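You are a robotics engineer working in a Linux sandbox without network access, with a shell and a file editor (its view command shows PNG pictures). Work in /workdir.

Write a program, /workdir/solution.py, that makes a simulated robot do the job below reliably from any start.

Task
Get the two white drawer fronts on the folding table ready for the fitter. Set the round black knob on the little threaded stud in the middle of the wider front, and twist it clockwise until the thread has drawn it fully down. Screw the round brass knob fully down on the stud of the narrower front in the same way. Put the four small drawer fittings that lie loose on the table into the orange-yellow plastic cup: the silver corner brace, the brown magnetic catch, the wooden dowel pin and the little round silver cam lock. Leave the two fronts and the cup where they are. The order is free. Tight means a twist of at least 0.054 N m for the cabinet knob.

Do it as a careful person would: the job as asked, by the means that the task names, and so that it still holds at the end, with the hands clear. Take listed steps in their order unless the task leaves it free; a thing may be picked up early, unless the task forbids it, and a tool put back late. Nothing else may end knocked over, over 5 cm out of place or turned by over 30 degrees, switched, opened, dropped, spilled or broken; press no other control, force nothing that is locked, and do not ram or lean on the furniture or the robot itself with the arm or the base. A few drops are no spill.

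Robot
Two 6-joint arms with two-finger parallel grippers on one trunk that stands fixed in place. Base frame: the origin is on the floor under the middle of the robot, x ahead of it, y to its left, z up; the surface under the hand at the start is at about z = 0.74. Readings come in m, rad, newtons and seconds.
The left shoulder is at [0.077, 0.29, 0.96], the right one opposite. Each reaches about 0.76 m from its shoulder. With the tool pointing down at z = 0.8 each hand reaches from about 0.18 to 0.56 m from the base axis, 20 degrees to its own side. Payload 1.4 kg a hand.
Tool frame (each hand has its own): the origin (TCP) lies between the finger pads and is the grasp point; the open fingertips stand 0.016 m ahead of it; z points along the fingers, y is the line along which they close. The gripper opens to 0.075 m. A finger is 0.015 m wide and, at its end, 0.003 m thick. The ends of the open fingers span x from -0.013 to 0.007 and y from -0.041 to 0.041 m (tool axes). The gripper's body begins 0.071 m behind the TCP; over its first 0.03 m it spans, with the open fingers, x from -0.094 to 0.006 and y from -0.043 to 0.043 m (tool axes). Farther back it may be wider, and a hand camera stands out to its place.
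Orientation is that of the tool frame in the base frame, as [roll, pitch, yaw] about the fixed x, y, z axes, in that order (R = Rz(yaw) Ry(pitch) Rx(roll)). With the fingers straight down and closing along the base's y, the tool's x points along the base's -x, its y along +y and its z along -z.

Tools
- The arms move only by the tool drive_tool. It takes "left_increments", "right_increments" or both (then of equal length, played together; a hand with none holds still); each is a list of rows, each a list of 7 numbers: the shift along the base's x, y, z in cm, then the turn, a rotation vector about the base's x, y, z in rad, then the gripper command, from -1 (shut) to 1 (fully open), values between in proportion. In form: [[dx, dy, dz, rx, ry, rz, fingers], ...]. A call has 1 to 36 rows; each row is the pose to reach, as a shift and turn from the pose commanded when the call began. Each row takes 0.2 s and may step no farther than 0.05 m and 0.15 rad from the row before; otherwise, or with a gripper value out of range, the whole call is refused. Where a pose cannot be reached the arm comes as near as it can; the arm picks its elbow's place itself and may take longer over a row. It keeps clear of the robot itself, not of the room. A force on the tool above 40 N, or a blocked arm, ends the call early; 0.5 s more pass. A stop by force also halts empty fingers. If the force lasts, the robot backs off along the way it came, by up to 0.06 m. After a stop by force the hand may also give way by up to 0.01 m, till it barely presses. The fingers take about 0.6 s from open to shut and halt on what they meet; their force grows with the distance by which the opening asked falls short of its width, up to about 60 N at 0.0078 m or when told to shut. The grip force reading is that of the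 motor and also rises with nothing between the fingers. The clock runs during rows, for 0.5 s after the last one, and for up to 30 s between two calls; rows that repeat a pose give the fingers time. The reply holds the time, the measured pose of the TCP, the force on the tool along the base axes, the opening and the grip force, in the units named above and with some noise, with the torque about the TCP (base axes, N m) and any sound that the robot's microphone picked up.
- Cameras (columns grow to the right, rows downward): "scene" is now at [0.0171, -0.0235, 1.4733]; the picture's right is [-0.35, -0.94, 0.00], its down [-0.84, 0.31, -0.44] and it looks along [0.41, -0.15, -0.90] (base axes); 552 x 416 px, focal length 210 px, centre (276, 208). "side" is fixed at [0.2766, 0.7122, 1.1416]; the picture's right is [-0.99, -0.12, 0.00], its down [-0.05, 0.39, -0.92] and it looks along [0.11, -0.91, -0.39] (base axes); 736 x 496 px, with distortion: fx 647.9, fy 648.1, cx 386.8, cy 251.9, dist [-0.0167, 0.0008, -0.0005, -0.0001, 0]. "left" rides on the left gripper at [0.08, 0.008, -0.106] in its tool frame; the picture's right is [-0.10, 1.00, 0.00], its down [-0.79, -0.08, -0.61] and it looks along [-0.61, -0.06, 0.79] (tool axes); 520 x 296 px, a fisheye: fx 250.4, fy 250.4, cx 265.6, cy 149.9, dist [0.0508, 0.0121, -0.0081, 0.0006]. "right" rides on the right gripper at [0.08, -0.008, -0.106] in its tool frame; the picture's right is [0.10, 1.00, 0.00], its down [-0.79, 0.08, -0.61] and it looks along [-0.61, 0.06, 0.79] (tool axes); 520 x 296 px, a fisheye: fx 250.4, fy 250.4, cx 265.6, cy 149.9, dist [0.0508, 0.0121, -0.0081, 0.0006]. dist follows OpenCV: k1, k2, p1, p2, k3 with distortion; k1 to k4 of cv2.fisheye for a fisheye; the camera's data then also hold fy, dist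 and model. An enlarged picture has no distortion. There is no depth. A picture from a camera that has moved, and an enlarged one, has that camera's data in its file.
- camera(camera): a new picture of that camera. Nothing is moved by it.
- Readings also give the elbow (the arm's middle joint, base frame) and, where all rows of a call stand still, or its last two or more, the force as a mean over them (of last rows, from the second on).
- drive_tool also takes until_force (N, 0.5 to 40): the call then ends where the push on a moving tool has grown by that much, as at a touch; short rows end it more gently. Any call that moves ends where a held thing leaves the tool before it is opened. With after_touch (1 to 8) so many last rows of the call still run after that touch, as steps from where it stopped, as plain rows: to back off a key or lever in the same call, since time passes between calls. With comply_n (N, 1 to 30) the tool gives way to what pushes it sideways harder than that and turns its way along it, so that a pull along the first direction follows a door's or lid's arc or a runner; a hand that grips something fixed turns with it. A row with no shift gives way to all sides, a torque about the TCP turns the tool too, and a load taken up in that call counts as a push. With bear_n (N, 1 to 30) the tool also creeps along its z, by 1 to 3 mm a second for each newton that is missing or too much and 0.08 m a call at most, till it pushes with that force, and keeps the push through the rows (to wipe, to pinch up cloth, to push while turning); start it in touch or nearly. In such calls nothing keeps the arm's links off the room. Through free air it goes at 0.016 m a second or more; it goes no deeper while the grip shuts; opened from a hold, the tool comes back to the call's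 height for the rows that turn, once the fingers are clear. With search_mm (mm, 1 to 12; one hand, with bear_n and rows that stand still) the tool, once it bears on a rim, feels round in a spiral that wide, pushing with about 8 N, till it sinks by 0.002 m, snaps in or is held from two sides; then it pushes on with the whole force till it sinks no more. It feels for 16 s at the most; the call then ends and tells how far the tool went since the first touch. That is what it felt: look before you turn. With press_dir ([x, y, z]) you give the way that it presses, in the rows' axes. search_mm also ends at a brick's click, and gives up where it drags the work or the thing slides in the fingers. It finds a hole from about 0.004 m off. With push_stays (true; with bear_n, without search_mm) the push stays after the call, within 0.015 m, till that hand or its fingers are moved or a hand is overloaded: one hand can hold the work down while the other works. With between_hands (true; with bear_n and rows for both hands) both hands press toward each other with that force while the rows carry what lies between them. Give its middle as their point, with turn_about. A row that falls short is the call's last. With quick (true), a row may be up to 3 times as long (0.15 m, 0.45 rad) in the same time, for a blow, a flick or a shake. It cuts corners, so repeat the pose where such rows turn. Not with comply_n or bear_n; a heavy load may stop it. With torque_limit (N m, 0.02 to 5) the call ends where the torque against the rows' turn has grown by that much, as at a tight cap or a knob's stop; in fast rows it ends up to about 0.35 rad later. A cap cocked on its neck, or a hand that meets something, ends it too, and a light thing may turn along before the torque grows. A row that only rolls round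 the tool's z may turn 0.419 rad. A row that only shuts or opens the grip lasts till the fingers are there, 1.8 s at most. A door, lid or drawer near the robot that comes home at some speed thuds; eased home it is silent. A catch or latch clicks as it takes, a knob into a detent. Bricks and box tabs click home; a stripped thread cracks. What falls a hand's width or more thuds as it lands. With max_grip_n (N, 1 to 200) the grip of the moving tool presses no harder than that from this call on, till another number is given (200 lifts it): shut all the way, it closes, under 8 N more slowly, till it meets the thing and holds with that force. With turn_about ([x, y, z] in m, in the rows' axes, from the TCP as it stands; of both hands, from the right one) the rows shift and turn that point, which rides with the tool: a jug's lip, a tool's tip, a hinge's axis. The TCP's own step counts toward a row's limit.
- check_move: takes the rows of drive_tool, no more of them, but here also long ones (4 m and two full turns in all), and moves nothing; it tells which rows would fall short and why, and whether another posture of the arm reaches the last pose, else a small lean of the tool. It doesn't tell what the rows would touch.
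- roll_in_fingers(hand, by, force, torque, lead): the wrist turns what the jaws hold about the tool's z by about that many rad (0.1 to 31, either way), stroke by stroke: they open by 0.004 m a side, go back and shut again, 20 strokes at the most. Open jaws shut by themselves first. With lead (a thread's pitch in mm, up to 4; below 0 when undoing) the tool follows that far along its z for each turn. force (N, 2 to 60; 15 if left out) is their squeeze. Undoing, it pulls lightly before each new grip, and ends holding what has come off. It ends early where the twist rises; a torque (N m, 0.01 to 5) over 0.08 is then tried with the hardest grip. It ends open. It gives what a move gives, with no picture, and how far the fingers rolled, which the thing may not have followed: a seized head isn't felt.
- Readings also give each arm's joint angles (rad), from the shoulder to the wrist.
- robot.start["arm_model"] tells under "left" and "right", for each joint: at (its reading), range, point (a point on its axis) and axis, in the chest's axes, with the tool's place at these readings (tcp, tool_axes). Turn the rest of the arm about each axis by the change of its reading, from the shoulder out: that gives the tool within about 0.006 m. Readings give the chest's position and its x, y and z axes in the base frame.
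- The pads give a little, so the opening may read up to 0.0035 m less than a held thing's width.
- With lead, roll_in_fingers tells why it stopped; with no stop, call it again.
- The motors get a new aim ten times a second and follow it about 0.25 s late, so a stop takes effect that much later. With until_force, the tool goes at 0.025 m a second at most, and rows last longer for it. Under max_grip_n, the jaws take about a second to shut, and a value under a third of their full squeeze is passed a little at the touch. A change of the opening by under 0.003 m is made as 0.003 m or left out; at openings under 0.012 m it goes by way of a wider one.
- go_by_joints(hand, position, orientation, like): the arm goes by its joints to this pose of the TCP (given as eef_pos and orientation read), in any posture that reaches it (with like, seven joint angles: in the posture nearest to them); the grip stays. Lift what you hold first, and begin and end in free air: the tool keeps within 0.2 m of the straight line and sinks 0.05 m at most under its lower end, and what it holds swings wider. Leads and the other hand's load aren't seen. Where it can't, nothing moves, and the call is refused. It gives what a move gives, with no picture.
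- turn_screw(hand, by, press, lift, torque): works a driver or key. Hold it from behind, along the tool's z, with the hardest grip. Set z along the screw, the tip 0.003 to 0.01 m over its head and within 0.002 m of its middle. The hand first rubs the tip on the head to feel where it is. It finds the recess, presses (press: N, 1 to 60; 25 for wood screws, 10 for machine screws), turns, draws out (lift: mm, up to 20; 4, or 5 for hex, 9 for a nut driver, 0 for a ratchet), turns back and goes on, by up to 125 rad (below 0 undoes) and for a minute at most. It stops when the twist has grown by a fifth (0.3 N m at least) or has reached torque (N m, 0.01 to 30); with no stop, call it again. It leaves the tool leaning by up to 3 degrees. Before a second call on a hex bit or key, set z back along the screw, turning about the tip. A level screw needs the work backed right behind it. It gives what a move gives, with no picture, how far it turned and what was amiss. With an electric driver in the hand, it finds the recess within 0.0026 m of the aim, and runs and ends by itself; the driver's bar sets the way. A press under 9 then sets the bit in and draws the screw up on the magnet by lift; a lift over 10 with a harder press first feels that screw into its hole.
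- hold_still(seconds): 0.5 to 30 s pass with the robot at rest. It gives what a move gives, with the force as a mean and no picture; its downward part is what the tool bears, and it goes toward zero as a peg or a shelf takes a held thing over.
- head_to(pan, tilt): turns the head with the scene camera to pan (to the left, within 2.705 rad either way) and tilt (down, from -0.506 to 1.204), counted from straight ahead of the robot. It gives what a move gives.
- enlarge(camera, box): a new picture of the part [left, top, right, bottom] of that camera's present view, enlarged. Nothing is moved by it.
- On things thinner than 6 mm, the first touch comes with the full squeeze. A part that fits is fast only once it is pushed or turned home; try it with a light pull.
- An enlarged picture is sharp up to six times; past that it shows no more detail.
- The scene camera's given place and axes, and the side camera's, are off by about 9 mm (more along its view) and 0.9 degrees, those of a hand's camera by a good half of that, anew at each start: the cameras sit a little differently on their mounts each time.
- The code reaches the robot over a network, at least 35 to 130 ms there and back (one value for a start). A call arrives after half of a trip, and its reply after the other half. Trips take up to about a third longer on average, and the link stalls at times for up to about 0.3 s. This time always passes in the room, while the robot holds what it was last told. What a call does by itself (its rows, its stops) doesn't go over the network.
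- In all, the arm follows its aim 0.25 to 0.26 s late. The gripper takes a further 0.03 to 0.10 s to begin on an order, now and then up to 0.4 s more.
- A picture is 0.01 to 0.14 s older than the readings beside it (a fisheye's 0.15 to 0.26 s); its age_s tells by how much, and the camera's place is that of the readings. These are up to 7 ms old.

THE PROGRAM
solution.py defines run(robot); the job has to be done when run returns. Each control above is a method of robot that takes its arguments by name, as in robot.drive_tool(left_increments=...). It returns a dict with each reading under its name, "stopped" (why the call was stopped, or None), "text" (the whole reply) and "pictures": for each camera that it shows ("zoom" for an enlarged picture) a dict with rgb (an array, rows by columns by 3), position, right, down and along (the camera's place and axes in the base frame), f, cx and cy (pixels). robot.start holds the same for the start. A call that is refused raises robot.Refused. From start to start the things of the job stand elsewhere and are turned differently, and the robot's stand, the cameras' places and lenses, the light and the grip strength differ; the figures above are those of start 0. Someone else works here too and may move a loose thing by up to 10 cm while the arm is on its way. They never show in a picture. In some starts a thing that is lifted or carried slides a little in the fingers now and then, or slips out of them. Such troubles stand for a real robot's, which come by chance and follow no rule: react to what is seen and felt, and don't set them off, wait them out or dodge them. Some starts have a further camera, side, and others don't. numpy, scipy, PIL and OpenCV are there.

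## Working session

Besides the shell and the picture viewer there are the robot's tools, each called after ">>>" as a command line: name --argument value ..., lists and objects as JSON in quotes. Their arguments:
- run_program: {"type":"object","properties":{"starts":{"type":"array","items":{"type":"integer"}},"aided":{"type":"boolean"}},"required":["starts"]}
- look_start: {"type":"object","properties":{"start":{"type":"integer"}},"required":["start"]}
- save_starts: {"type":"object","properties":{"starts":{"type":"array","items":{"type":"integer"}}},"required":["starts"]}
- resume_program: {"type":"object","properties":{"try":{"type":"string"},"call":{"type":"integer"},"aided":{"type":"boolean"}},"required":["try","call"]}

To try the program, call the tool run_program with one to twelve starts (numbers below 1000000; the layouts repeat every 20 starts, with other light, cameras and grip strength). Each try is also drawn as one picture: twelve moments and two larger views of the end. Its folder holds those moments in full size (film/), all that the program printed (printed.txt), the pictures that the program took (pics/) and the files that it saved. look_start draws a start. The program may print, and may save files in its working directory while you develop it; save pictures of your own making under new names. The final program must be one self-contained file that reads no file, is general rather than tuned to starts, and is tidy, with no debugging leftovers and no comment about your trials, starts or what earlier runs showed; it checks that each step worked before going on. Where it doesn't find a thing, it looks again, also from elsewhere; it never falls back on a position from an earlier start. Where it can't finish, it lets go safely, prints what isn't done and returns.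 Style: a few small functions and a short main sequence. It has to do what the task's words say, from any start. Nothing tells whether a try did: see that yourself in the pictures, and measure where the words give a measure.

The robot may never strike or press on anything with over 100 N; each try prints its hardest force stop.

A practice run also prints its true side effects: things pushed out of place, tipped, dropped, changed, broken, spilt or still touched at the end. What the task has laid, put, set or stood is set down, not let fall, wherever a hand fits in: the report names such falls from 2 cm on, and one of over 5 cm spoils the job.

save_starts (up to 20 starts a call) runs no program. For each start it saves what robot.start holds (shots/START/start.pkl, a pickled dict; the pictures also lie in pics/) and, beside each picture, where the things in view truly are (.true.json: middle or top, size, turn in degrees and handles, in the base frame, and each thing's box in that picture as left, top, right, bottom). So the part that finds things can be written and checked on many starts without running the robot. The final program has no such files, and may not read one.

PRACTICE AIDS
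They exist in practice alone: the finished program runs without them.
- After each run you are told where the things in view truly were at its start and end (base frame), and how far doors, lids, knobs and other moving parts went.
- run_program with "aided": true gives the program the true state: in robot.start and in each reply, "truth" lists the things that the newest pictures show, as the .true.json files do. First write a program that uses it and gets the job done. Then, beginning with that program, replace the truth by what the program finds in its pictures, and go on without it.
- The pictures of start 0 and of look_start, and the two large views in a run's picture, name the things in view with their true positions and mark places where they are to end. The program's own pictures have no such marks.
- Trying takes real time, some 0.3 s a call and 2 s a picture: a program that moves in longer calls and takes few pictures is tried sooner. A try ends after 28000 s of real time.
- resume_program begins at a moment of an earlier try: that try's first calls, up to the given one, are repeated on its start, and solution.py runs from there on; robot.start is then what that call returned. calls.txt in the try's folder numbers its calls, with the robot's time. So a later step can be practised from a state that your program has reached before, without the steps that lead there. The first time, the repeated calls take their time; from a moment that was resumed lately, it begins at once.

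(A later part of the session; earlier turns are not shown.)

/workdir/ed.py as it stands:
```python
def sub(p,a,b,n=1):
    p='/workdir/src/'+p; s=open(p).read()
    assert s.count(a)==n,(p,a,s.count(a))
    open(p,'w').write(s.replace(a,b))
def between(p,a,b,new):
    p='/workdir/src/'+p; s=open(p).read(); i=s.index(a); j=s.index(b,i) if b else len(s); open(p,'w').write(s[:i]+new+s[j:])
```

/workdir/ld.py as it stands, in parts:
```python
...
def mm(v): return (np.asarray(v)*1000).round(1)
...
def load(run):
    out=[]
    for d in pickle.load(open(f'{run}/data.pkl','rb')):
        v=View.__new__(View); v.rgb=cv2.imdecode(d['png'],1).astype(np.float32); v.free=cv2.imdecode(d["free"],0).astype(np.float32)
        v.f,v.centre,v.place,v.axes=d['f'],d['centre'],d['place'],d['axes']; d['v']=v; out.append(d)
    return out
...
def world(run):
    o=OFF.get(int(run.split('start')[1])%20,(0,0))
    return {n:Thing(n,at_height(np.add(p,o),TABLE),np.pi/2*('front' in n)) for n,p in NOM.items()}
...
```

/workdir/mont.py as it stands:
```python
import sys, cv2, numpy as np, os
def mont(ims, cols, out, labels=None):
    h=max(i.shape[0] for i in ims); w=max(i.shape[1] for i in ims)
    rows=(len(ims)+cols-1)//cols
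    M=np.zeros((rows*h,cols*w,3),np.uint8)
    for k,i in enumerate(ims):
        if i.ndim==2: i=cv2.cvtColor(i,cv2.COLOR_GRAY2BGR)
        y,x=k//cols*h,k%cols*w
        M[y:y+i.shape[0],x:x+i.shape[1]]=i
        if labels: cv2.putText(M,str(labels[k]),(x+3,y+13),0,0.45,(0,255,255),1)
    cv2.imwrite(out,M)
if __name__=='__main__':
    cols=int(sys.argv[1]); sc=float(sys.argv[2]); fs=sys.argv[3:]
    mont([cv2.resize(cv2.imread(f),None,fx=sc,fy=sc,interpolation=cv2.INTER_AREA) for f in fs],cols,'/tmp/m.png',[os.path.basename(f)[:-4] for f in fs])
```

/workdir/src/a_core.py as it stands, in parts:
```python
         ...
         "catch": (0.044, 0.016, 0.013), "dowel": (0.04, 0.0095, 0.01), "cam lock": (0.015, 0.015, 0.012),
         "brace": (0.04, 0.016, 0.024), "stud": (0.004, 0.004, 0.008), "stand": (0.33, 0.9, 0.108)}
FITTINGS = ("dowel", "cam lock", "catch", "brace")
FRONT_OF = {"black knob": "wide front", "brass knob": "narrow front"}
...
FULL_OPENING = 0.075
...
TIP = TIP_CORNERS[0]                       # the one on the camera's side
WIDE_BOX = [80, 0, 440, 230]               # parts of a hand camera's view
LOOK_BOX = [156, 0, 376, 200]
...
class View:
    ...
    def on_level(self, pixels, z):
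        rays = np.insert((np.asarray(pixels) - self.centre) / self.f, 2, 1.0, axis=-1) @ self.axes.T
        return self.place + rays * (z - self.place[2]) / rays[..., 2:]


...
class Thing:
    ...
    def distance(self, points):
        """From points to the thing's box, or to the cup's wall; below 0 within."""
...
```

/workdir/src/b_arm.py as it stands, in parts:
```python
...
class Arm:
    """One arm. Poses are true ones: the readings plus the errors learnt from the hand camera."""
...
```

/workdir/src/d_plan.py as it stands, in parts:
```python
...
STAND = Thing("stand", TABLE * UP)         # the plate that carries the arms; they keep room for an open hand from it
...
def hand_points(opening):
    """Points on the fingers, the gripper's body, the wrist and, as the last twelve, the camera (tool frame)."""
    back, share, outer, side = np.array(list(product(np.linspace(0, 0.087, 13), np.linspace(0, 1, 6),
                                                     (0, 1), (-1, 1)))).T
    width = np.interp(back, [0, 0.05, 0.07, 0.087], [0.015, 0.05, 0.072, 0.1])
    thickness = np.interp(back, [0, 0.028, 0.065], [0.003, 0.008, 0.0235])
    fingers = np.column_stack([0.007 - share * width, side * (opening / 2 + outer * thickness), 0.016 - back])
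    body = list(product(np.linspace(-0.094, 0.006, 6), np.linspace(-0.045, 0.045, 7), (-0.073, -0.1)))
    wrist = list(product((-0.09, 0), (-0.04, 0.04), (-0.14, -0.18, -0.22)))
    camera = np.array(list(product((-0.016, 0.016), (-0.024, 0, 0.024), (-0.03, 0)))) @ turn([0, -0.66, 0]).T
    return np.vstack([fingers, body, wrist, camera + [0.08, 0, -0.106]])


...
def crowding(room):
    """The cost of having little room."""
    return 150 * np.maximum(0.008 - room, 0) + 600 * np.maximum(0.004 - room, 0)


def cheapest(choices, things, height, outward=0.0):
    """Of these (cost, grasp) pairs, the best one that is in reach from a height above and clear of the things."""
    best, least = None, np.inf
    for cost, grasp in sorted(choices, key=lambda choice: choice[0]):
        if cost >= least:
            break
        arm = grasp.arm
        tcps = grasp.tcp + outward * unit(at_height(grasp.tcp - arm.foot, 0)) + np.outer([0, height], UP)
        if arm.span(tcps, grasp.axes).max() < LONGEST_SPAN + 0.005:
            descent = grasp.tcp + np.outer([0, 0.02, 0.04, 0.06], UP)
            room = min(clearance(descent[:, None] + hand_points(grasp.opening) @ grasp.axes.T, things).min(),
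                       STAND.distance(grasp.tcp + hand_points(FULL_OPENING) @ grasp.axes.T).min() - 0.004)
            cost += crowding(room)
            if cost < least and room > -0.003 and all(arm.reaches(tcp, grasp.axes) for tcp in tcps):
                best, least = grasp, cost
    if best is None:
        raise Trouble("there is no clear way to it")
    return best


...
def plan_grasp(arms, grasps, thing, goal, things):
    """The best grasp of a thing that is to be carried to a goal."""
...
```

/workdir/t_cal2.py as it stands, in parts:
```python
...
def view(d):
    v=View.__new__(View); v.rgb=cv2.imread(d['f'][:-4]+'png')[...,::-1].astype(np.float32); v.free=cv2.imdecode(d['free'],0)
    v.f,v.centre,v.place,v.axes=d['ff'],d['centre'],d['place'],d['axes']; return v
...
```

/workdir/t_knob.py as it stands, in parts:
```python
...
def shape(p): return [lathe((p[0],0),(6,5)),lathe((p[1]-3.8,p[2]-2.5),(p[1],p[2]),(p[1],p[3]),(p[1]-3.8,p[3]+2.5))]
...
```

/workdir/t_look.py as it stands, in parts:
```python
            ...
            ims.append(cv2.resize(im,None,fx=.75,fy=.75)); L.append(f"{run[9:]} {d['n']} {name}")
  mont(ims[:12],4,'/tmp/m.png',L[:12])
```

```bash
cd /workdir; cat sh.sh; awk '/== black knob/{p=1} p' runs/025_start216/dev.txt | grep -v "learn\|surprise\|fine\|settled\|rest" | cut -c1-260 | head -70
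```

```text
#!/bin/bash
# sh.sh run_start pattern(start) [lines]
grep -v "learn \|surprise\|settled\|  down \|in cup\|    fine\|stroke\|to turn\|^mount\|^fronts" runs/$1/dev.txt | awk -v p="$2" '$0~p{f=1} f' | head -${3:-60} | sed "s/'//g" | cut -c1-${4:-190}
== black knob 206 622 350.3
  grasp right [ 212.5 -202.2  770. ] z [0. 0.] y [-15.3  55.2   0. ] 60.0 tilt 0.0
   spot black knob 0.85 [-0.6  1.5] 0.0
   spot black knob 0.33 [0.8 1.4] 0.0
   round black knob [-0.   0.1 -1.4] [ 0.  -0.1] 0.54
   spot black knob 0.0 [0. 0.] 0.0
TROUBLE black knob the black knob is not where it was 218
fronts [(0.94, 343.2, -265.9, 740.0, 90.0), (0.94, 343.7, -264.4, 740.0, 90.0), (0.94, 345.6, -264.7, 740.0, 90.2), (0.53, 313.9, 32.9, 740.0, 90.0), (0.93, 335.6, 34.0, 740.0, 89.4), (0.66, 338.1, 50.0, 740.0, 90.6), (0.61, 319.0, -266.8, 740.0, 89.4), (0.58,
  found cup [(0.66, 504, -111, 740, 0, '*'), (0.65, 502, -111, 740, 0), (0.21, 218, -58, 740, 0)]
  found dowel [(0.38, 692, 6, 740, 122), (0.33, 644, 24, 740, 120), (0.32, 473, 220, 740, 91), (0.3, 720, 214, 740, 8)]
  found cam lock [(0.26, 188, -99, 740, 60), (0.25, 210, -213, 740, 76), (0.25, 190, 127, 740, 110), (0.22, 183, -457, 740, -72)]
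  found catch [(0.46, 685, -517, 740, 3), (0.44, 468, 222, 740, 86), (0.42, 713, 219, 740, -8), (0.28, 492, 206, 740, 5)]
  found brace [(0.42, 693, -525, 740, 28), (0.33, 191, 142, 740, 266), (0.32, 187, -259, 740, 265), (0.27, 129, -452, 740, 144)]
  found black knob [(0.71, 212, -202, 740, 0, '*'), (0.45, 217, -208, 740, 0, 't180'), (0.34, 115, -408, 740, 155, 't68'), (0.31, 124, -417, 740, 330, 't68')]
  found brass knob [(0.8, 214, -22, 740, 0, '*'), (0.17, 635, 38, 740, 0)]
== black knob 228 702 374.3
  look black knob [(0.74, 213, -202, 740, 0, 0), (0.35, 213, -202, 740, 229, 68), (0.32, 213, -203, 740, 234, 102), (0.31, 215, -202, 740, 0, 180)]
    # 250 [('cabine', [0.22, -0.2, 0.754], 0.0, 0, 0.74)]
  grasp right [ 213.  -201.9  770. ] z [0. 0.] y [-15.3  55.2   0. ] 60.0 tilt 0.0
   spot black knob 0.84 [-0.9  0.8] 0.0
   spot black knob 0.44 [0. 0.] 0.0
   round black knob [ 1.4  0.6 -2.6] [ 0. -0.] 0.62
   spot black knob 0.0 [0. 0.] 0.0
TROUBLE black knob the black knob is not where it was 265
fronts [(0.94, 346.0, -269.0, 740.0, 89.6), (0.93, 346.4, -267.8, 740.0, 89.4), (0.55, 361.9, 31.0, 740.0, 88.4), (0.53, 312.1, 29.4, 740.0, 90.6), (0.94, 337.0, 33.4, 740.0, 89.4), (0.94, 339.1, 32.4, 740.0, 89.4), (0.94, 337.8, 33.4, 740.0, 89.4), (0.61, 321
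  found cup [(0.81, 503, -113, 740, 0, '*'), (0.81, 502, -113, 740, 0), (0.29, 220, 12, 740, 0)]
  found dowel [(0.42, 652, 31, 740, 165), (0.35, 720, 215, 740, 0), (0.29, 502, 205, 740, 0), (0.26, 472, 219, 740, 90)]
  found cam lock [(0.27, 188, -101, 740, 40), (0.26, 191, 126, 740, 70), (0.25, 209, -214, 740, 60), (0.23, 181, -467, 740, 0)]
  found catch [(0.47, 685, -518, 740, 4), (0.46, 714, 216, 740, -2), (0.35, 504, 204, 740, -4), (0.34, 488, 220, 740, 87)]
  found brace [(0.4, 694, -528, 740, 30), (0.32, 192, 140, 740, 266), (0.26, 190, -17, 740, 266), (0.25, 184, -453, 740, 274)]
  found black knob [(0.7, 212, -204, 740, 0, '*'), (0.44, 216, -209, 740, 0, 't180'), (0.3, 693, -533, 740, 251, 't68'), (0.29, 219, -211, 740, 229, 't68')]
  found brass knob [(0.79, 214, -24, 740, 0, '*'), (0.21, 635, 37, 740, 0)]
== brass knob 275 855 468.6
  grasp left [214.4 -23.7 770. ] z [0. 0.] y [28.8 49.5  0. ] 60.0 tilt 0.0
   spot brass knob 0.89 [0.3 0.4] 0.0
   spot brass knob 0.86 [-0.2 -2.5] 0.0
   round brass knob [-0.3  0.4  0.7] [-0.2  0.4] 0.93
   spot brass knob 0.36 [0.1 1.3] 0.0
   round brass knob [ 2.5 -1.5 -2.1] [-5.2 -0. ] 0.6
  gripped # 311 t 557.2 tcp [216.6 -27.6 767.9] z [-0.1  0.1] j6 0.499 F [-1.7  1.5  2.1] T [-0.04 -0.1   0.05] w 0.0308 21.0
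  swings [ 1.8 -1.8]
  stud [343.   37.  759.5] # 319 [('small ', [0.35, 0.04, 0.749], 90.0, 0, 0.74), ('cabine', [0.347, 0.039, 0.81], 90.0, 1, 0.795)]
   spot stud 0.61 [ 0.9 -0.6] 0.0
   spot brass knob 0.52 [-1.3  0.1] 0.0
   round brass knob [-1.5  0.1  2.4] [0.3 0.3] 1.0
  in hand [ 2.2  1.4 27.6] [-0.3 -0.3] tcp [343.   36.4 823. ]
   spot brass knob 0.5 [-1.7  0.4] 0.0
   round brass knob [-1.9 -0.3  2.6] [0.4 0.3] 1.0
  in hand [ 2.5  1.6 27.4] [-0.3 -0.4] tcp [345.5  37.7 800.4]
  over [-0.7  0.  13.5] # 325 [('small ', [0.35, 0.04, 0.749], 90.0, 0, 0.74), ('cabine', [0.348, 0.04, 0.787], 90.0, 1, 0.773)]
  down 1.0 0.4 # 326 t 580.1 tcp [346.5  37.8 795.5] z [0.5 0.1] j6 1.663 F [-0.5  0.   1.7] T [ 0.25  0.29 -0.04] w 0.0308 20.9
  down 4.0 0.2 # 327 t 581.6 tcp [346.1  37.4 795.3] z [0.5 0.1] j6 1.662 F [-0.1  1.1  4.7] T [0.19 0.04 0.01] w 0.0308 21.2
  pressed # 331 [('small ', [0.349, 0.04, 0.749], 90.0, 0, 0.74), ('cabine', [0.349, 0.04, 0.782], 90.0, 0, 0.767)]
  pressed # 331 t 585.0 tcp [346.4  37.5 795.3] z [ 0.3 -0. ] j6 1.66 F [-2.6  2.   5. ] T [ 0.12 -0.04  0.07] w 0.0308 21.2
  turned # 335 [('small ', [0.349, 0.04, 0.749], 90.0, 0, 0.74), ('cabine', [0.349, 0.04, 0.78], -112.0, 0, 0.765)]
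  turned # 335 t 596.4 tcp [342.9  32.4 792. ] z [ 1.5 -1.1] j6 -1.614 F [ 2.1 -3.   1.4] T [0.05 0.13 0.05] w 0.0306 21.7
   spot brass knob 0.73 [1.6 3. ] 0.0
   round brass knob [-0.9 -1.4  2. ] [-0.1  0.7] 0.96
  gap 6.2 foot [344.5  36.2 765. ] front [344.   34.7 739.8] 89.6 # 342 [('small ', [0.349, 0.04, 0.749], 90.0, 0, 0.74), ('cabine', [0.349, 0.04, 0.78], -112.0, 0, 0.765)]
  to turn 9.06 9.81
  gripped # 347 t 618.3 tcp [344.1  35.8 794.2] z [ 0.  -0.2] j6 1.665 F [-1.1  0.7  1.8] T [ 0.05 -0.07  0.  ] w 0.0308 20.9
  stroke 3.56 # 350 t 636.2 tcp [344.9  35.2 790.8] z [ 0.3 -0.9] j6 -1.676 F [ 1.7 -2.1  1.3] T [0.11 0.22 0.04] w 0.0308 21.3
   spot brass knob 0.87 [0.8 1.1] 0.0
   round brass knob [-0.   0.4 -0.3] [-0.2  0.6] 0.98
  gap 3.9 foot [344.   37.6 762.7] front [343.5  36.2 739.8] 89.5 # 357 [('small ', [0.349, 0.042, 0.749], 90.0, 0, 0.74), ('cabine', [0.349, 0.042, 0.777], 45.0, 0, 0.763)]
  to turn 5.5 6.14
  gripped # 363 t 660.0 tcp [344.2  37.3 791.5] z [ 0.1 -0.3] j6 1.665 F [-0.6  0.2  0.6] T [ 0.02 -0.05  0.01] w 0.0309 21.9
  stroke 3.56 # 366 t 676.8 tcp [344.9  36.  788.7] z [ 0.  -0.7] j6 -1.677 F [ 3.4 -3.9  1.4] T [0.08 0.22 0.02] w 0.0309 21.0
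   spot brass knob 0.86 [-0.4 -0.5] 0.0
   round brass knob [ 1.1  1.3 -2.3] [-0.3  0.9] 0.96
```

```bash
cd /workdir && cat ld.py && cat > t_x.py <<'E'
from ld import *
D=pickle.load(open('runs/025_start216/data.pkl','rb'))
sel=[d for d in D if d['tag'] in('black knob','brass knob')][:8]
ims=[]
for d in sel:
    im=cv2.imdecode(d['png'],1); fr=cv2.imdecode(d['free'],0)
    cs,_=cv2.findContours(fr,cv2.RETR_LIST,cv2.CHAIN_APPROX_NONE); cv2.drawContours(im,cs,-1,(0,0,255),1)
    cv2.putText(im,f"{d['tag']} {d['n']}",(5,20),0,0.7,(0,255,0),2)
    ims.append(cv2.resize(im,(390,390)))
while len(ims)%4: ims.append(0*ims[0])
cv2.imwrite('/tmp/m.png',np.vstack([np.hstack(ims[i:i+4]) for i in range(0,len(ims),4)]))
E
python3 t_x.py
```

```text
import pickle,glob,os
from mont import mont
for f in ('a_core','b_arm','c_see','d_plan'):
    if os.path.exists(f'/workdir/src/{f}.py'): exec(compile(open(f'/workdir/src/{f}.py').read(),f,'exec'))
def log(*a): pass
def keep(*a,**k): pass
def mm(v): return (np.asarray(v)*1000).round(1)
def dg(v): return np.degrees(v).round(1)
np.set_printoptions(suppress=True,precision=3,linewidth=200)
def load(run):
    out=[]
    for d in pickle.load(open(f'{run}/data.pkl','rb')):
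        v=View.__new__(View); v.rgb=cv2.imdecode(d['png'],1).astype(np.float32); v.free=cv2.imdecode(d["free"],0).astype(np.float32)
        v.f,v.centre,v.place,v.axes=d['f'],d['centre'],d['place'],d['axes']; d['v']=v; out.append(d)
    return out
def bgr(v): return np.ascontiguousarray(np.clip(v.rgb if hasattr(v,'rgb') else v,0,255)[...,::-1].astype(np.uint8))
def crop(v,P,r,size=130):
    u=v.pixels(P); k=r*v.f/norm(P-v.place); return cv2.resize(cv2.getRectSubPix(bgr(v),(int(2*k),int(2*k)),tuple(map(float,u))),(size,size),interpolation=cv2.INTER_CUBIC)
NOM={'wide front':(.41,-.16),'narrow front':(.4,.14),'cup':(.56,-.01),'catch':(.54,-.13),'brace':(.54,-.2),'dowel':(.53,.11),'cam lock':(.53,.18),'black knob':(.27,-.1),'brass knob':(.27,.08)}
OFF={11:(.1,.05),12:(.1,.05),4:(.05,-.1),14:(.05,-.1),16:(-.05,-.1),19:(-.05,-.1),1:(.05,.05),7:(0,-.1),10:(0,-.05),13:(.05,-.05),17:(.05,-.05),15:(.05,0)}
def world(run):
    o=OFF.get(int(run.split('start')[1])%20,(0,0))
    return {n:Thing(n,at_height(np.add(p,o),TABLE),np.pi/2*('front' in n)) for n,p in NOM.items()}
def tiles_of(run,D):
    if '/006_' in run:
        W=world(run); tw,_,_=fit_fronts(D[0]['v'],[W['wide front'],W['narrow front']],(0.02,0.03),(1e-4,1e-4),24)
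        vs=[d['v'] for d in D[1:5]]
        for v in vs: v.nudge(tw)
        return vs
    return [d['v'] for d in D if d['tag']=='tile'][:4]
def tint_at(v,P,r=2):
    usual = np.median(tints(np.log(v.rgb[::8, ::8] + 10))[v.free[::8, ::8] > 0], 0)
    u=v.pixels(P).round().astype(int)
    return np.median(tints(np.log(v.rgb[u[1]-r:u[1]+r+1,u[0]-r:u[0]+r+1]+10)).reshape(-1,3),0)-usual
```

View /tmp/m.png

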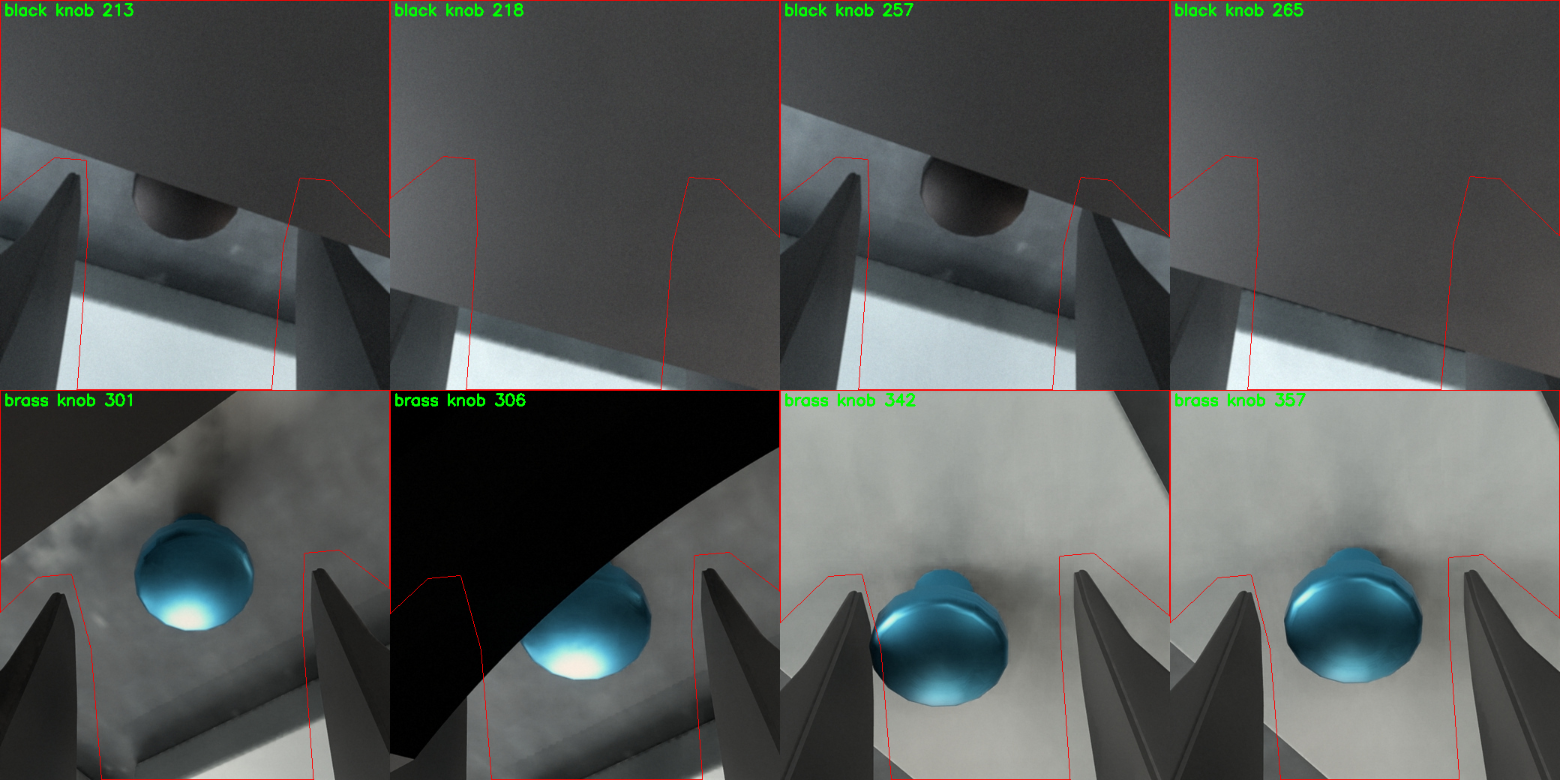

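```bash
cd /workdir && ls shots/16/pics runs/025_start216/film | head -30; cat > t_x.py <<'E'
from ld import *
D=pickle.load(open('runs/025_start216/data.pkl','rb'))
for d in D:
    if d['tag'] in('black knob','brass knob') and d['n']<310:
        print(d['tag'],d['n'],mm(d['place']),mm(d['meta']['raw'][0]),mm(d['meta']['pose'][0]))
E
python3 t_x.py; grep -h "grasp" runs/0{17,19,21,25}_start{116,119,156,159,196,199,216,219}/dev.txt 2>/dev/null | grep " 770\. \]\|  770" | cut -c1-120; grep -n "STAND\|stand" src_old7/*.py | head
```

```text
runs/025_start216/film:
00_0s.png
01_56s.png
02_95s.png
03_119s.png
04_172s.png
05_239s.png
06_336s.png
07_506s.png
08_712s.png
09_834s.png
10_977s.png
11_1098s.png

shots/16/pics:
000_left.json
000_left.png
000_left.true.json
000_right.json
000_right.png
000_right.true.json
000_scene.json
000_scene.png
000_scene.true.json
000_side.json
000_side.png
000_side.true.json
black knob 213 [ 130.9 -228.8  899.9] [ 155.1 -240.6  904.7] [ 208.9 -199.2  788.7]
black knob 218 [ 133.8 -227.4  878.7] [ 157.4 -239.2  883.8] [ 212.6 -198.8  768.2]
black knob 257 [ 131.8 -231.3  901.4] [ 156.5 -242.5  906.8] [ 209.7 -202.4  790. ]
black knob 265 [ 135.1 -229.   878.4] [ 159.2 -240.1  884. ] [ 213.6 -200.1  767.3]
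brass knob 301 [150.5  21.7 890.3] [164.2  30.7 903.2] [212.7 -25.1 791.5]
brass knob 306 [150.9  21.3 869.7] [164.1  30.8 882.7] [213.9 -25.2 771.2]
  grasp right [ 219.2 -198.9  770. ] z [0. 0.] y [-57.   6.   0.] 46.0 tilt 0.0
  grasp left [216.4 -20.6 770. ] z [0. 0.] y [56.6  8.8  0. ] 46.0 tilt 0.0
  grasp left [215.3 -12.8 770. ] z [0. 0.] y [56.6  9.2  0. ] 46.0 tilt 0.0
  grasp right [ 218.5 -201.8  770. ] z [0. 0.] y [-56.9   6.6   0. ] 46.0 tilt 0.0
  grasp left [218.9 -21.8 770. ] z [0. 0.] y [56.6  9.   0. ] 46.0 tilt 0.0
  grasp right [ 220.  -202.1  770. ] z [0. 0.] y [-56.9   7.    0. ] 46.0 tilt 0.0
  grasp right [ 220.7 -201.7  770. ] z [0. 0.] y [-56.9   7.    0. ] 60.0 tilt 0.0
  grasp left [219.  -21.9 770. ] z [0. 0.] y [56.6  9.1  0. ] 46.0 tilt 0.0
  grasp right [ 219.5 -201.9  770. ] z [0. 0.] y [-56.9   6.9   0. ] 46.0 tilt 0.0
  grasp right [ 212.5 -202.2  770. ] z [0. 0.] y [-15.3  55.2   0. ] 60.0 tilt 0.0
  grasp right [ 213.  -201.9  770. ] z [0. 0.] y [-15.3  55.2   0. ] 60.0 tilt 0.0
  grasp left [214.4 -23.7 770. ] z [0. 0.] y [28.8 49.5  0. ] 60.0 tilt 0.0
  grasp right [ 212.5 -204.2  770. ] z [0. 0.] y [-14.8  55.4   0. ] 60.0 tilt 0.0
  grasp right [ 212.7 -201.1  770. ] z [0. 0.] y [-15.6  55.1   0. ] 60.0 tilt 0.0
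  grasp right [ 212.6 -202.4  770. ] z [0. 0.] y [-15.2  55.2   0. ] 60.0 tilt 0.0
  grasp right [ 211.8 -202.5  770. ] z [0. 0.] y [-15.4  55.2   0. ] 60.0 tilt 0.0
  grasp right [ 228.1 -197.7  770. ] z [0. 0.] y [-29.8  48.9   0. ] 60.0 tilt 0.0
  grasp left [227.2 -16.9 770. ] z [0. 0.] y [40.5 40.5  0. ] 60.0 tilt 0.0
src_old7/a_core.py:20:         "brace": (0.04, 0.016, 0.024), "stud": (0.004, 0.004, 0.008), "stand": (0.32, 0.9, 0.128)}
src_old7/a_core.py:208:            raise Trouble("the fingertips do not stand out")
src_old7/a_core.py:212:            raise Trouble("the fingertips do not stand out")
src_old7/c_see.py:13:# The convex pieces of each thing as it stands.
src_old7/d_plan.py:3:STAND = Thing("stand", TABLE * UP)         # the plate that carries the arms
src_old7/d_plan.py:28:        """(cost, lean, tilt) for the leans of the hand in which the knob in it stands or lies at rest."""
src_old7/d_plan.py:30:        standing = np.arctan2(-upright[0], -upright[2])
src_old7/d_plan.py:31:        for tilt in np.sign(standing) * postures(self.thing.name):
src_old7/d_plan.py:32:            lean = np.clip(standing - tilt, *LEANS)
src_old7/d_plan.py:33:            if abs(standing - tilt - lean) < 0.2:
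```

```bash
cd /workdir && ls shots/*/pics/*side*.png | head -3; python3 - <<'E'
import cv2,glob,numpy as np
a=cv2.imread(sorted(glob.glob('/workdir/shots/0/pics/*side*.png'))[0]); b=cv2.imread(sorted(glob.glob('/workdir/shots/16/pics/*scene*.png'))[0])
b=cv2.resize(b,None,fx=496/b.shape[0],fy=496/b.shape[0])
cv2.imwrite('/tmp/m.png',np.hstack([a,b]))
E
```

```text
shots/0/pics/000_side.png
shots/1/pics/000_side.png
shots/10/pics/000_side.png
```

View /tmp/m.png

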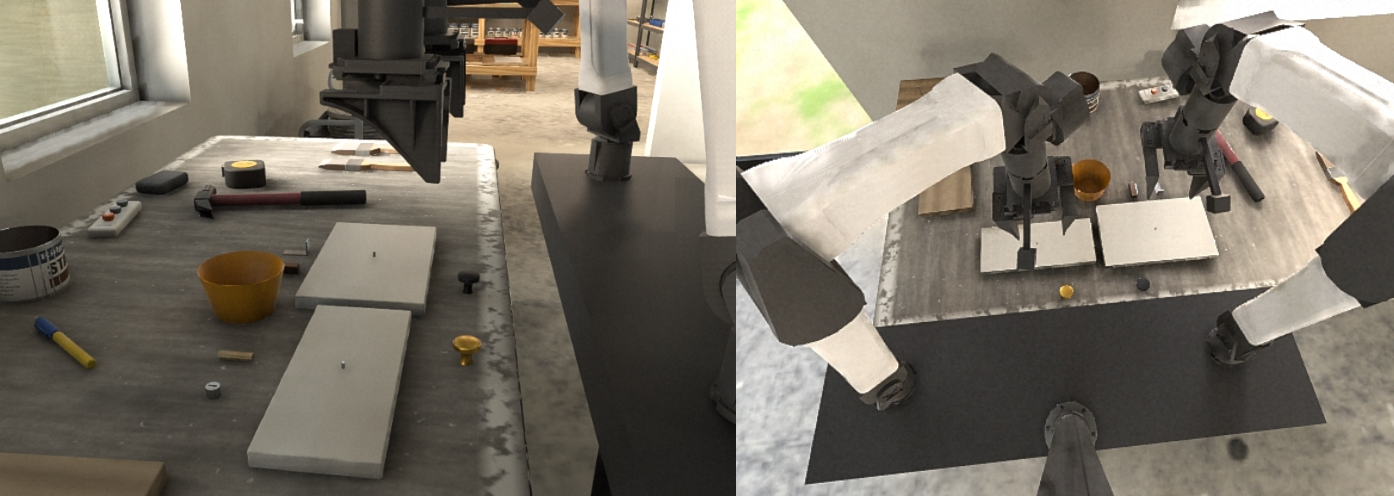

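```bash
cd /workdir && cat > t_x.py <<'E'
from ld import *
D=[d for d in load('runs/025_start216') if d['tag'] in('black knob','brass knob') and d['n']<310]
px={213:[(0,127),(389,258)],218:[(0,289),(340,380)],257:[(0,104),(389,237)],265:[(0,267),(389,377)],301:[(0,170),(240,0)]}
for d in D:
    if d['n'] in px:
        v=d['v']; P=np.array(px[d['n']],float)*v.rgb.shape[0]/390
        print(d['n'],[ (z,mm(v.on_level(P,z))[:,0]) for z in (0.84,0.85,0.86,0.87)])
E
python3 t_x.py
```

```text
213 [(0.84, array([165.7, 166.2])), (0.85, array([159.9, 160.3])), (0.86, array([154.1, 154.4])), (0.87, array([148.3, 148.5]))]
218 [(0.84, array([173.2, 173.4])), (0.85, array([163. , 163.2])), (0.86, array([152.8, 152.9])), (0.87, array([142.7, 142.7]))]
257 [(0.84, array([164.6, 165. ])), (0.85, array([159.2, 159.6])), (0.86, array([153.9, 154.2])), (0.87, array([148.5, 148.8]))]
265 [(0.84, array([171.4, 171.9])), (0.85, array([162. , 162.3])), (0.86, array([152.5, 152.7])), (0.87, array([143. , 143.1]))]
301 [(0.84, array([162.4, 162.8])), (0.85, array([160. , 160.4])), (0.86, array([157.6, 157.9])), (0.87, array([155.3, 155.5]))]
```

```bash
cd /workdir && python3 - <<'E'
from ed import *
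sub('a_core.py','"stand": (0.33, 0.9, 0.108)','"stand": (0.33, 0.9, 0.12)')
sub('a_core.py','''WIDE_BOX = [80''','''CAMERA = np.array([0.08, 0.0, -0.106])     # on the hand (tool frame)
WIDE_BOX = [80''')
sub('d_plan.py','camera + [0.08, 0, -0.106]])','camera + CAMERA])')
sub('d_plan.py','''            cost += crowding(room)
''','''            sight = grasp.tcp + np.outer(np.linspace(0.25, 1, 12), grasp.axes @ CAMERA)
            cost += crowding(room) + 100 * max(0.015 - min(thing.distance(sight).min() for thing in (STAND, *things)), 0)
''')
sub('d_plan.py','"""Of these (cost, grasp) pairs, the best one that is in reach from a height above and clear of the things."""','"""The best of these (cost, grasp) pairs: in reach from a height above, with room and with a free view."""')
E
cat > t_x.py <<'E'
from ld import *
import types
r=types.SimpleNamespace(start=pickle.load(open('shots/16/start.pkl','rb'))); arms=[Arm(r,'left'),Arm(r,'right')]
for dx in (-0.02,-0.012,-0.006,0,0.008,0.016,0.03,0.05):
    W=world('start16')
    for t in W.values(): t.place=t.place+[dx,0,0]
    for n,a in (('black knob',arms[1]),('brass knob',arms[0])):
        try:
            g=plan_grasp([a],screwing_grasps,W[n],W[FRONT_OF[n]].place,W)
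            print(n,mm(W[n].place[0]),'cam',mm(g.tcp+g.axes@CAMERA),'open',mm(g.opening),'room',mm(STAND.distance(g.tcp+hand_points(FULL_OPENING)@g.axes.T).min()),'sight',mm(STAND.distance(g.tcp+np.outer(np.linspace(.25,1,12),g.axes@CAMERA)).min()))
        except Trouble as e: print(n,dx,e)
E
python3 t_x.py; sed -n 30,60p t_near.py
```

```text
black knob 200.0 cam [ 124.  -225.1  876. ] open 60.0 room 6.2 sight -15.1
brass knob 200.0 cam [122.7   0.4 876. ] open 60.0 room 6.2 sight -16.0
black knob 208.0 cam [ 131.4 -223.1  876. ] open 60.0 room 6.2 sight -12.7
brass knob 208.0 cam [139.3  21.  876. ] open 60.0 room 5.8 sight -7.0
black knob 214.0 cam [ 146.9 -243.5  876. ] open 60.0 room 6.2 sight -4.4
brass knob 214.0 cam [144.7  19.9 876. ] open 60.0 room 6.2 sight -5.7
black knob 220.0 cam [ 152.1 -242.4  876. ] open 60.0 room 6.2 sight 1.0
brass knob 220.0 cam [164.7  37.8 876. ] open 60.0 room 6.1 sight 7.4
black knob 228.0 cam [ 174.4 -259.4  876. ] open 60.0 room 6.2 sight 15.7
brass knob 228.0 cam [171.5  36.7 876. ] open 60.0 room 6.2 sight 13.6
black knob 236.0 cam [ 200.9 -271.9  876. ] open 60.0 room 10.7 sight 39.2
brass knob 236.0 cam [219.9  58.4 876. ] open 60.0 room 9.8 sight 56.7
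black knob 250.0 cam [ 212.6 -270.7  876. ] open 60.0 room 21.4 sight 50.2
brass knob 250.0 cam [209.2  48.8 876. ] open 60.0 room 18.1 sight 47.0
black knob 270.0 cam [ 197.8 -234.4  876. ] open 60.0 room 12.6 sight 36.5
brass knob 270.0 cam [226.1  46.9 876. ] open 60.0 room 34.7 sight 63.2
    todo=[n for n in (*FITTINGS,*FRONT_OF) if n==m or gap(W[n],W[m])<.035]
    if not todo: cs.append(1); continue
    res=[show(W,n) for n in todo]; c,s=min(res); cs.append(c)
    if c<0.005: print(st,m,mm(W[m].place)[:2],f'gap {g*1000:.0f} {who} |',s,flush=True)
  cs=np.array(cs); print([(k,int((cs<k/1000).sum())) for k in (-2,0,2,4,6)],N)
```

```bash
cd /workdir && ls runs | tail -22 | tr '\n' ' '; for r in runs/022_* runs/023_*; do echo "== $r"; cat $r/solution.py | head -40; cut -c1-220 $r/printed.txt | head -50; done 2>/dev/null | head -170
```

```text
021_start194 021_start195 021_start196 021_start199 022_start199 023_start0 024_start161 024_start172 024_start174 024_start178 025_start200 025_start201 025_start203 025_start204 025_start206 025_start207 025_start210 025_start211 025_start212 025_start214 025_start216 025_start219 == runs/022_start199
import numpy as np
from scipy.spatial.transform import Rotation as R
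def run(robot):
    s=robot.start; print(s['right_eef_pos'],s['right_orientation'])
    o=robot.drive_tool(right_increments=[[0,0,-1,0,0,0,.2],[0,0,-2,0,0,0,.2],[0,0,-3,0,0,0,.2]]); print(o['text'][:900]); print(o['stopped'])
    o=robot.check_move(right_increments=[[0,0,-4,0,0,0,.2]]); print({k:v for k,v in o.items() if k!='pictures' and not k.startswith('left')})
    for a in np.arange(-3.2,3.3,.4):
        o=robot.check_move(right_increments=[[0,0,6,0,0,0,.2],[0,0,6,0,0,float(a/2),.2],[0,0,6,0,0,float(a),.2],[0,0,-4,0,0,float(a),.2]]); print(round(a,1),o['text'][:260].replace('\n',' '))
[0.2115, -0.2077, 0.8102] [3.129, -0.007, -1.798]
time: 358.6
left_eef_pos: [0.2471, 0.4728, 0.9743]
left_orientation: [3.123, 0.005, -3.117]
left_force: [-0.3, 0.1, -1.5]
left_wrist_torque: [0.03, 0.01, 0.01]
left_width: 0.0237
left_gripper_force: 0.1
left_joint angles: [-0.639, 0.051, 0.0, 1.796, 1.279, 1.583, -0.614]
left_elbow: [0.0871, 0.32, 1.224]
right_eef_pos: [0.2115, -0.2077, 0.8101]
right_orientation: [3.129, -0.007, -1.798]
right_force: [0.5, -1.0, 1.6]
right_wrist_torque: [-0.06, 0.04, 0.0]
right_width: 0.0455
right_gripper_force: 0.0
right_joint angles: [0.693, 0.042, 0.0, 2.529, 0.585, 1.566, -0.649]
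right_elbow: [0.0839, -0.2799, 1.224]
right hand out of reach, approached as far as the arm can: row 1 (row 1: the arm would meet the robot's body; short by 0.01 m and 0.0 rad)
right joints allow a turn about the tool's z of: [2.793, -0.175]
chest position: [-0.0001, 0.0001, 0.9598]
chest axes: [[1.0, 0.0, 0.0], [0.0, 1.0, 0.
None
{'stopped': None, 'text': "right hand would fall short: row 1 (row 1: the arm would meet the robot's body; short by 0.04 m and 0.0 rad; no clear posture reaches the last pose from here; it does with the tool turned by [-
-3.2 right hand would fall short: row 3, 4 (row 3: joint 6 at its end (1 is at the shoulder); short by 0.001 m and 0.122 rad; no clear posture reaches the last pose from here; it does with the tool turned by [0.157, 0.50
-2.8 right hand would fall short: row 4 (row 4: the arm would meet the robot's body; short by 0.043 m and 0.0 rad; no clear posture reaches the last pose from here; it does with the tool turned by [-0.035, 0.262, 0.0] ra
-2.4 right hand would fall short: row 4 (row 4: the arm would meet the robot's body; short by 0.032 m and 0.0 rad; another posture of the arm reaches the last pose)
-2.0 every row is in reach
-1.6 every row is in reach
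-1.2 every row is in reach
-0.8 every row is in reach
-0.4 every row is in reach
-0.0 right hand would fall short: row 4 (row 4: the arm would meet the robot's body; short by 0.045 m and 0.0 rad; no clear posture reaches the last pose from here; it does with the tool turned by [-0.262, 0.052, 0.0] ra
0.4 right hand would fall short: row 4 (row 4: the arm would meet the robot's body; short by 0.059 m and 0.0 rad; no clear posture reaches the last pose from here; it does with the tool turned by [-0.087, 0.524, 0.0] rad
0.8 right hand would fall short: row 4 (row 4: the arm would meet the robot's body; short by 0.074 m and 0.0 rad; no clear posture reaches the last pose from here)
1.2 right hand would fall short: row 4 (row 4: the arm would meet the robot's body; short by 0.075 m and 0.0 rad; no clear posture reaches the last pose from here)
1.6 right hand would fall short: row 3, 4 (row 3: joint 6 at its end (1 is at the shoulder); short by 0.002 m and 0.07 rad; no clear posture reaches the last pose from here)
2.0 right hand would fall short: row 3, 4 (row 3: joint 6 at its end (1 is at the shoulder); short by 0.003 m and 0.454 rad; no clear posture reaches the last pose from here)
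2.4 right hand would fall short: row 3, 4 (row 3: joint 6 at its end (1 is at the shoulder); short by 0.001 m and 0.873 rad; no clear posture reaches the last pose from here)
2.8 right hand would fall short: row 3, 4 (row 3: joint 6 at its end (1 is at the shoulder); short by 0.003 m and 1.257 rad; no clear posture reaches the last pose from here)
3.2 right hand would fall short: row 2, 3, 4 (row 2: joint 6 at its end (1 is at the shoulder); short by 0.001 m and 0.07 rad; no clear posture reaches the last pose from here; it does with the tool turned by [0.087, 0.5
== runs/023_start0
import numpy as np, re, pickle
from scipy.spatial.transform import Rotation as R
def run(robot):
    s=robot.start; p=np.array(s['right_eef_pos']); A=R.from_euler('xyz',s['right_orientation']); D=R.from_matrix(np.diag([-1.,1,-1])); out=[]
    def row(q,B,g): return [*map(float,(np.array(q)-p)*100),*map(float,(B*A.inv()).as_rotvec()),g]
    for z,lean,g in ((.77,0,.2),(.77,0,1),(.77,0,-1),(.755,0,.2),(.79,0,.2),(.76,-.3,.2),(.76,.3,.2)):
        L=[]
        for a in np.arange(-1.2,2.3,.3):
            B=R.from_rotvec([0,0,a])*R.from_rotvec([0,-lean,0])*D
            o=robot.check_move(right_increments=[row((.36,-.12,.92),R.from_rotvec([0,0,a/2])*D,g),row((.36,-.12,.92),B,g),row((.36,-.12,z),B,g),row((.13,-.12,z),B,g)])
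            t=o['text']; m=re.search(r"short: row 4 \(row 4: (.*?); short by ([\d.]+) m",t)
            x=.13 if 'every' in t else .13+float(m.group(2)) if m and 'body' in m.group(1) else np.nan
            L.append(round(x*1000) if x==x else -1); out.append((z,lean,g,a,x))
        print(z,lean,g,L)
    pickle.dump(out,open('lim.pkl','wb'))
0.77 0 0.2 [223, 215, 204, 189, 171, 191, 204, 218, 224, 226, 246, 264]
0.77 0 1 [223, 215, 204, 189, 171, 191, 204, 218, 224, 226, 246, 264]
0.77 0 -1 [223, 215, 204, 189, 171, 191, 204, 218, 224, 226, 246, 264]
0.755 0 0.2 [222, 214, 205, 189, 172, 189, 205, 216, 224, 227, 247, 265]
0.79 0 0.2 [223, 215, 204, 189, 171, 191, 204, 218, 224, 226, 246, 264]
0.76 -0.3 0.2 [218, 205, 191, 175, 161, 175, -1, -1, 216, 227, 250, 274]
0.76 0.3 0.2 [-1, 260, 285, 296, 299, 292, 275, 246, 231, 228, 242, 255]
```

```bash
cd /workdir && grep -n -B12 -A8 "TROUBLE" runs/021_start199/dev.txt | grep -v "learn\|surprise" | cut -c1-220 | head -70; grep -h "learn" runs/021_start199/dev.txt | head -1;  grep -h "gripped" runs/0{17,19,21,25}_start{116,119,156,159,196,199,216,219}/dev.txt 2>/dev/null | awk '$7 ~ /^\[2[0-3]/ || $8 ~ /^2[0-3]/' | cut -c1-150
```

```text
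130-  in cup [ 2.2  1.  14.1] # 196 t 343.7 tcp [ 503.5 -112.5  779.4] z [7.6 3. ] j6 0.12 F [3.1 1.8 6.8] T [-0.08  0.08 -0.02] w 0.0154 25.8
131-   # 198 [('corner', [0.518, -0.1, 0.769], 22.0, 8, 0.76), ('parts ', [0.512, -0.112, 0.77], 0.0, 0, 0.74), ('magnet', [0.499, -0.105, 0.752], 28.0, 90, 0.744), ('dowel ', [0.524, -0.123, 0.749], -43.0, 0, 0.744), ('
132-== black knob 201 653 349.5
133-  grasp right [ 220.  -202.1  770. ] z [0. 0.] y [-56.9   7.    0. ] 46.0 tilt 0.0
134-   spot black knob 0.95 [-1.1  0.6] 0.0
135-   spot black knob 0.94 [ 0.5 -0. ] 0.0
136-   round black knob [ 0.1  0.5 -1.4] [-0.2  0.1] 0.98
137-    settled 9 [-2.  -1.2 40.6] [-1.5  3.2  1.8]
138-   spot black knob 0.94 [0. 0.] 0.0
139-   round black knob [-0.1 -0.  -0.2] [-0.1  0.7] 0.97
140-    settled 9 [-2.1 -1.4 41.1] [-1.5  3.2  1.8]
141-  gripped # 231 t 377.0 tcp [ 216.9 -202.8  809.3] z [-0.3 -0.2] j6 -0.644 F [-0.1 -0.7  0.2] T [-0.02 -0.07  0.01] w 0.0 0.1
142:TROUBLE black knob it is not in the fingers 231
143-fronts [(0.92, 364.7, -267.1, 740.0, 90.0), (0.92, 363.4, -268.9, 740.0, 90.0), (0.91, 365.6, -267.9, 740.0, 89.8), (0.68, 363.3, -249.2, 740.0, 90.2), (0.93, 354.5, 37.4, 740.0, 90.0), (0.92, 354.2, 36.7, 740.0, 90.
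144-  found cup [(0.83, 514, -118, 740, 0, '*'), (0.82, 515, -117, 740, 0), (0.2, 228, -39, 740, 0)]
145-  found dowel [(0.36, 646, 32, 740, 119), (0.32, 507, 211, 740, 6), (0.31, 725, 222, 740, -1), (0.28, 522, -74, 740, 30)]
146-  found cam lock [(0.3, 195, -99, 740, 60), (0.25, 196, 125, 740, 82), (0.23, 194, -409, 740, 152), (0.22, 212, -197, 740, 60)]
147-  found catch [(0.41, 735, 237, 740, 98), (0.4, 698, -514, 740, 2), (0.37, 494, 228, 740, 89), (0.28, 509, -77, 740, 36)]
148-  found brace [(0.43, 707, -522, 740, 31), (0.3, 198, 143, 740, 266), (0.28, 196, -259, 740, 85), (0.28, 198, 26, 740, 273)]
149-  found black knob [(0.73, 220, -201, 740, 0, '*'), (0.41, 225, -207, 740, 0, 't180'), (0.35, 228, -206, 740, 247, 't68'), (0.33, 134, -420, 740, 329, 't68')]
150-  found brass knob [(0.8, 221, -22, 740, 0, '*'), (0.21, 642, 42, 740, 0)]
--
164-  look black knob [(0.67, 221, -202, 740, 0, 0), (0.37, 220, -201, 740, 188, 68), (0.32, 220, -202, 740, 184, 102), (0.29, 222, -200, 740, 0, 180)]
165-    # 263 [('cabine', [0.22, -0.2, 0.754], 0.0, 0, 0.74)]
166-  grasp right [ 220.7 -201.7  770. ] z [0. 0.] y [-56.9   7.    0. ] 60.0 tilt 0.0
167-   spot black knob 0.95 [-1.1  0. ] 0.0
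168-   spot black knob 0.94 [0. 0.] 0.0
169-   round black knob [ 0.   0.8 -1.4] [-1.1  0. ] 0.98
170:TROUBLE black knob row 1 steps farther than a row can; nothing moved 271
171-fronts [(0.91, 362.6, -266.7, 740.0, 90.0), (0.9, 362.7, -269.1, 740.0, 89.6), (0.54, 378.5, 36.4, 740.0, 89.2), (0.54, 375.8, 38.1, 740.0, 90.6), (0.92, 353.1, 38.0, 740.0, 89.4), (0.92, 355.3, 38.7, 740.0, 90.0), (
172-  found cup [(0.83, 512, -117, 740, 0, '*'), (0.82, 512, -117, 740, 0), (0.29, 226, 15, 740, 0)]
173-  found dowel [(0.26, 505, 210, 740, 0), (0.2, 552, 212, 740, 6), (0.18, 611, 215, 740, -1), (0.11, 474, 264, 740, 98)]
174-  found cam lock [(0.29, 194, -100, 740, 46), (0.26, 195, 125, 740, 76), (0.24, 192, -412, 740, 162), (0.22, 679, -441, 740, 114)]
175-  found catch [(0.38, 491, 227, 740, 89), (0.35, 731, 236, 740, 96), (0.35, 564, -522, 740, 24), (0.28, 508, 209, 740, -6)]
176-  found brace [(0.38, 702, -521, 740, 29), (0.28, 196, 99, 740, 85), (0.27, 196, 142, 740, 266), (0.26, 195, -113, 740, 274)]
177-  found black knob [(0.74, 219, -203, 740, 0, '*'), (0.39, 223, -207, 740, 0, 't180'), (0.35, 226, -207, 740, 248, 't68'), (0.28, 690, -478, 740, 253, 't68')]
178-  found brass knob [(0.84, 219, -22, 740, 0, '*'), (0.22, 640, 43, 740, 0), (0.22, 640, 43, 740, 0)]
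   learn [ 7.3 -1.8 -9.6] [ 0.7  0.3 -1.3] rest [ 0. -0.  0.] [ 0.  0. -0.]
  gripped # 214 t 362.2 tcp [ 219.6 -199.3  768.6] z [ 0.1 -0.2] j6 -0.665 F [0.  0.1 2.2] T [-0.02 -0.07 -0.05] w 0.0306 22.8
  gripped # 1098 t 1306.2 tcp [212.  -21.7 801.3] z [-0.4  0.3] j6 -0.232 F [-0.1  3.1  0.2] T [-0.02  0.05 -0.01] w 0.0 14.6
  gripped # 1175 t 1446.1 tcp [214.1 -18.4 770.5] z [0.1 0.3] j6 -0.227 F [-0.2  1.5  2. ] T [-0.05 -0.01 -0.03] w 0.0302 20.6
  gripped # 214 t 363.9 tcp [ 218.5 -197.1  766.5] z [0.3 0.1] j6 -0.859 F [-0.7  0.4  2.7] T [-0.01  0.02 -0.02] w 0.0304 20.9
  gripped # 335 t 573.5 tcp [218.7 -23.5 767.4] z [-0.4  0.3] j6 -0.312 F [-2.6  3.2  2. ] T [ 0.   -0.05  0.  ] w 0.0304 25.7
  gripped # 231 t 377.0 tcp [ 216.9 -202.8  809.3] z [-0.3 -0.2] j6 -0.644 F [-0.1 -0.7  0.2] T [-0.02 -0.07  0.01] w 0.0 0.1
  gripped # 313 t 552.9 tcp [218.3 -24.1 771.4] z [-0.2  0.2] j6 -0.232 F [-1.3  2.2  2.6] T [-0.01 -0.05  0.  ] w 0.0306 22.7
  gripped # 450 t 782.4 tcp [ 218.6 -200.9  768.5] z [-0.1 -0.2] j6 -0.651 F [0.3 0.  1.5] T [ 0.02  0.   -0.03] w 0.0306 21.8
  gripped # 311 t 557.2 tcp [216.6 -27.6 767.9] z [-0.1  0.1] j6 0.499 F [-1.7  1.5  2.1] T [-0.04 -0.1   0.05] w 0.0308 21.0
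  gripped # 249 t 455.0 tcp [ 227.  -196.6  767.1] z [-0.2 -0.1] j6 0.105 F [-1.8 -0.4  2. ] T [ 0.01 -0.08 -0.02] w 0.0307 23.2
  gripped # 352 t 650.2 tcp [226.7 -19.7 771.5] z [ 0.2 -0. ] j6 0.305 F [-0.1  1.   2. ] T [-0.01 -0.04  0.03] w 0.0307 24.9
```

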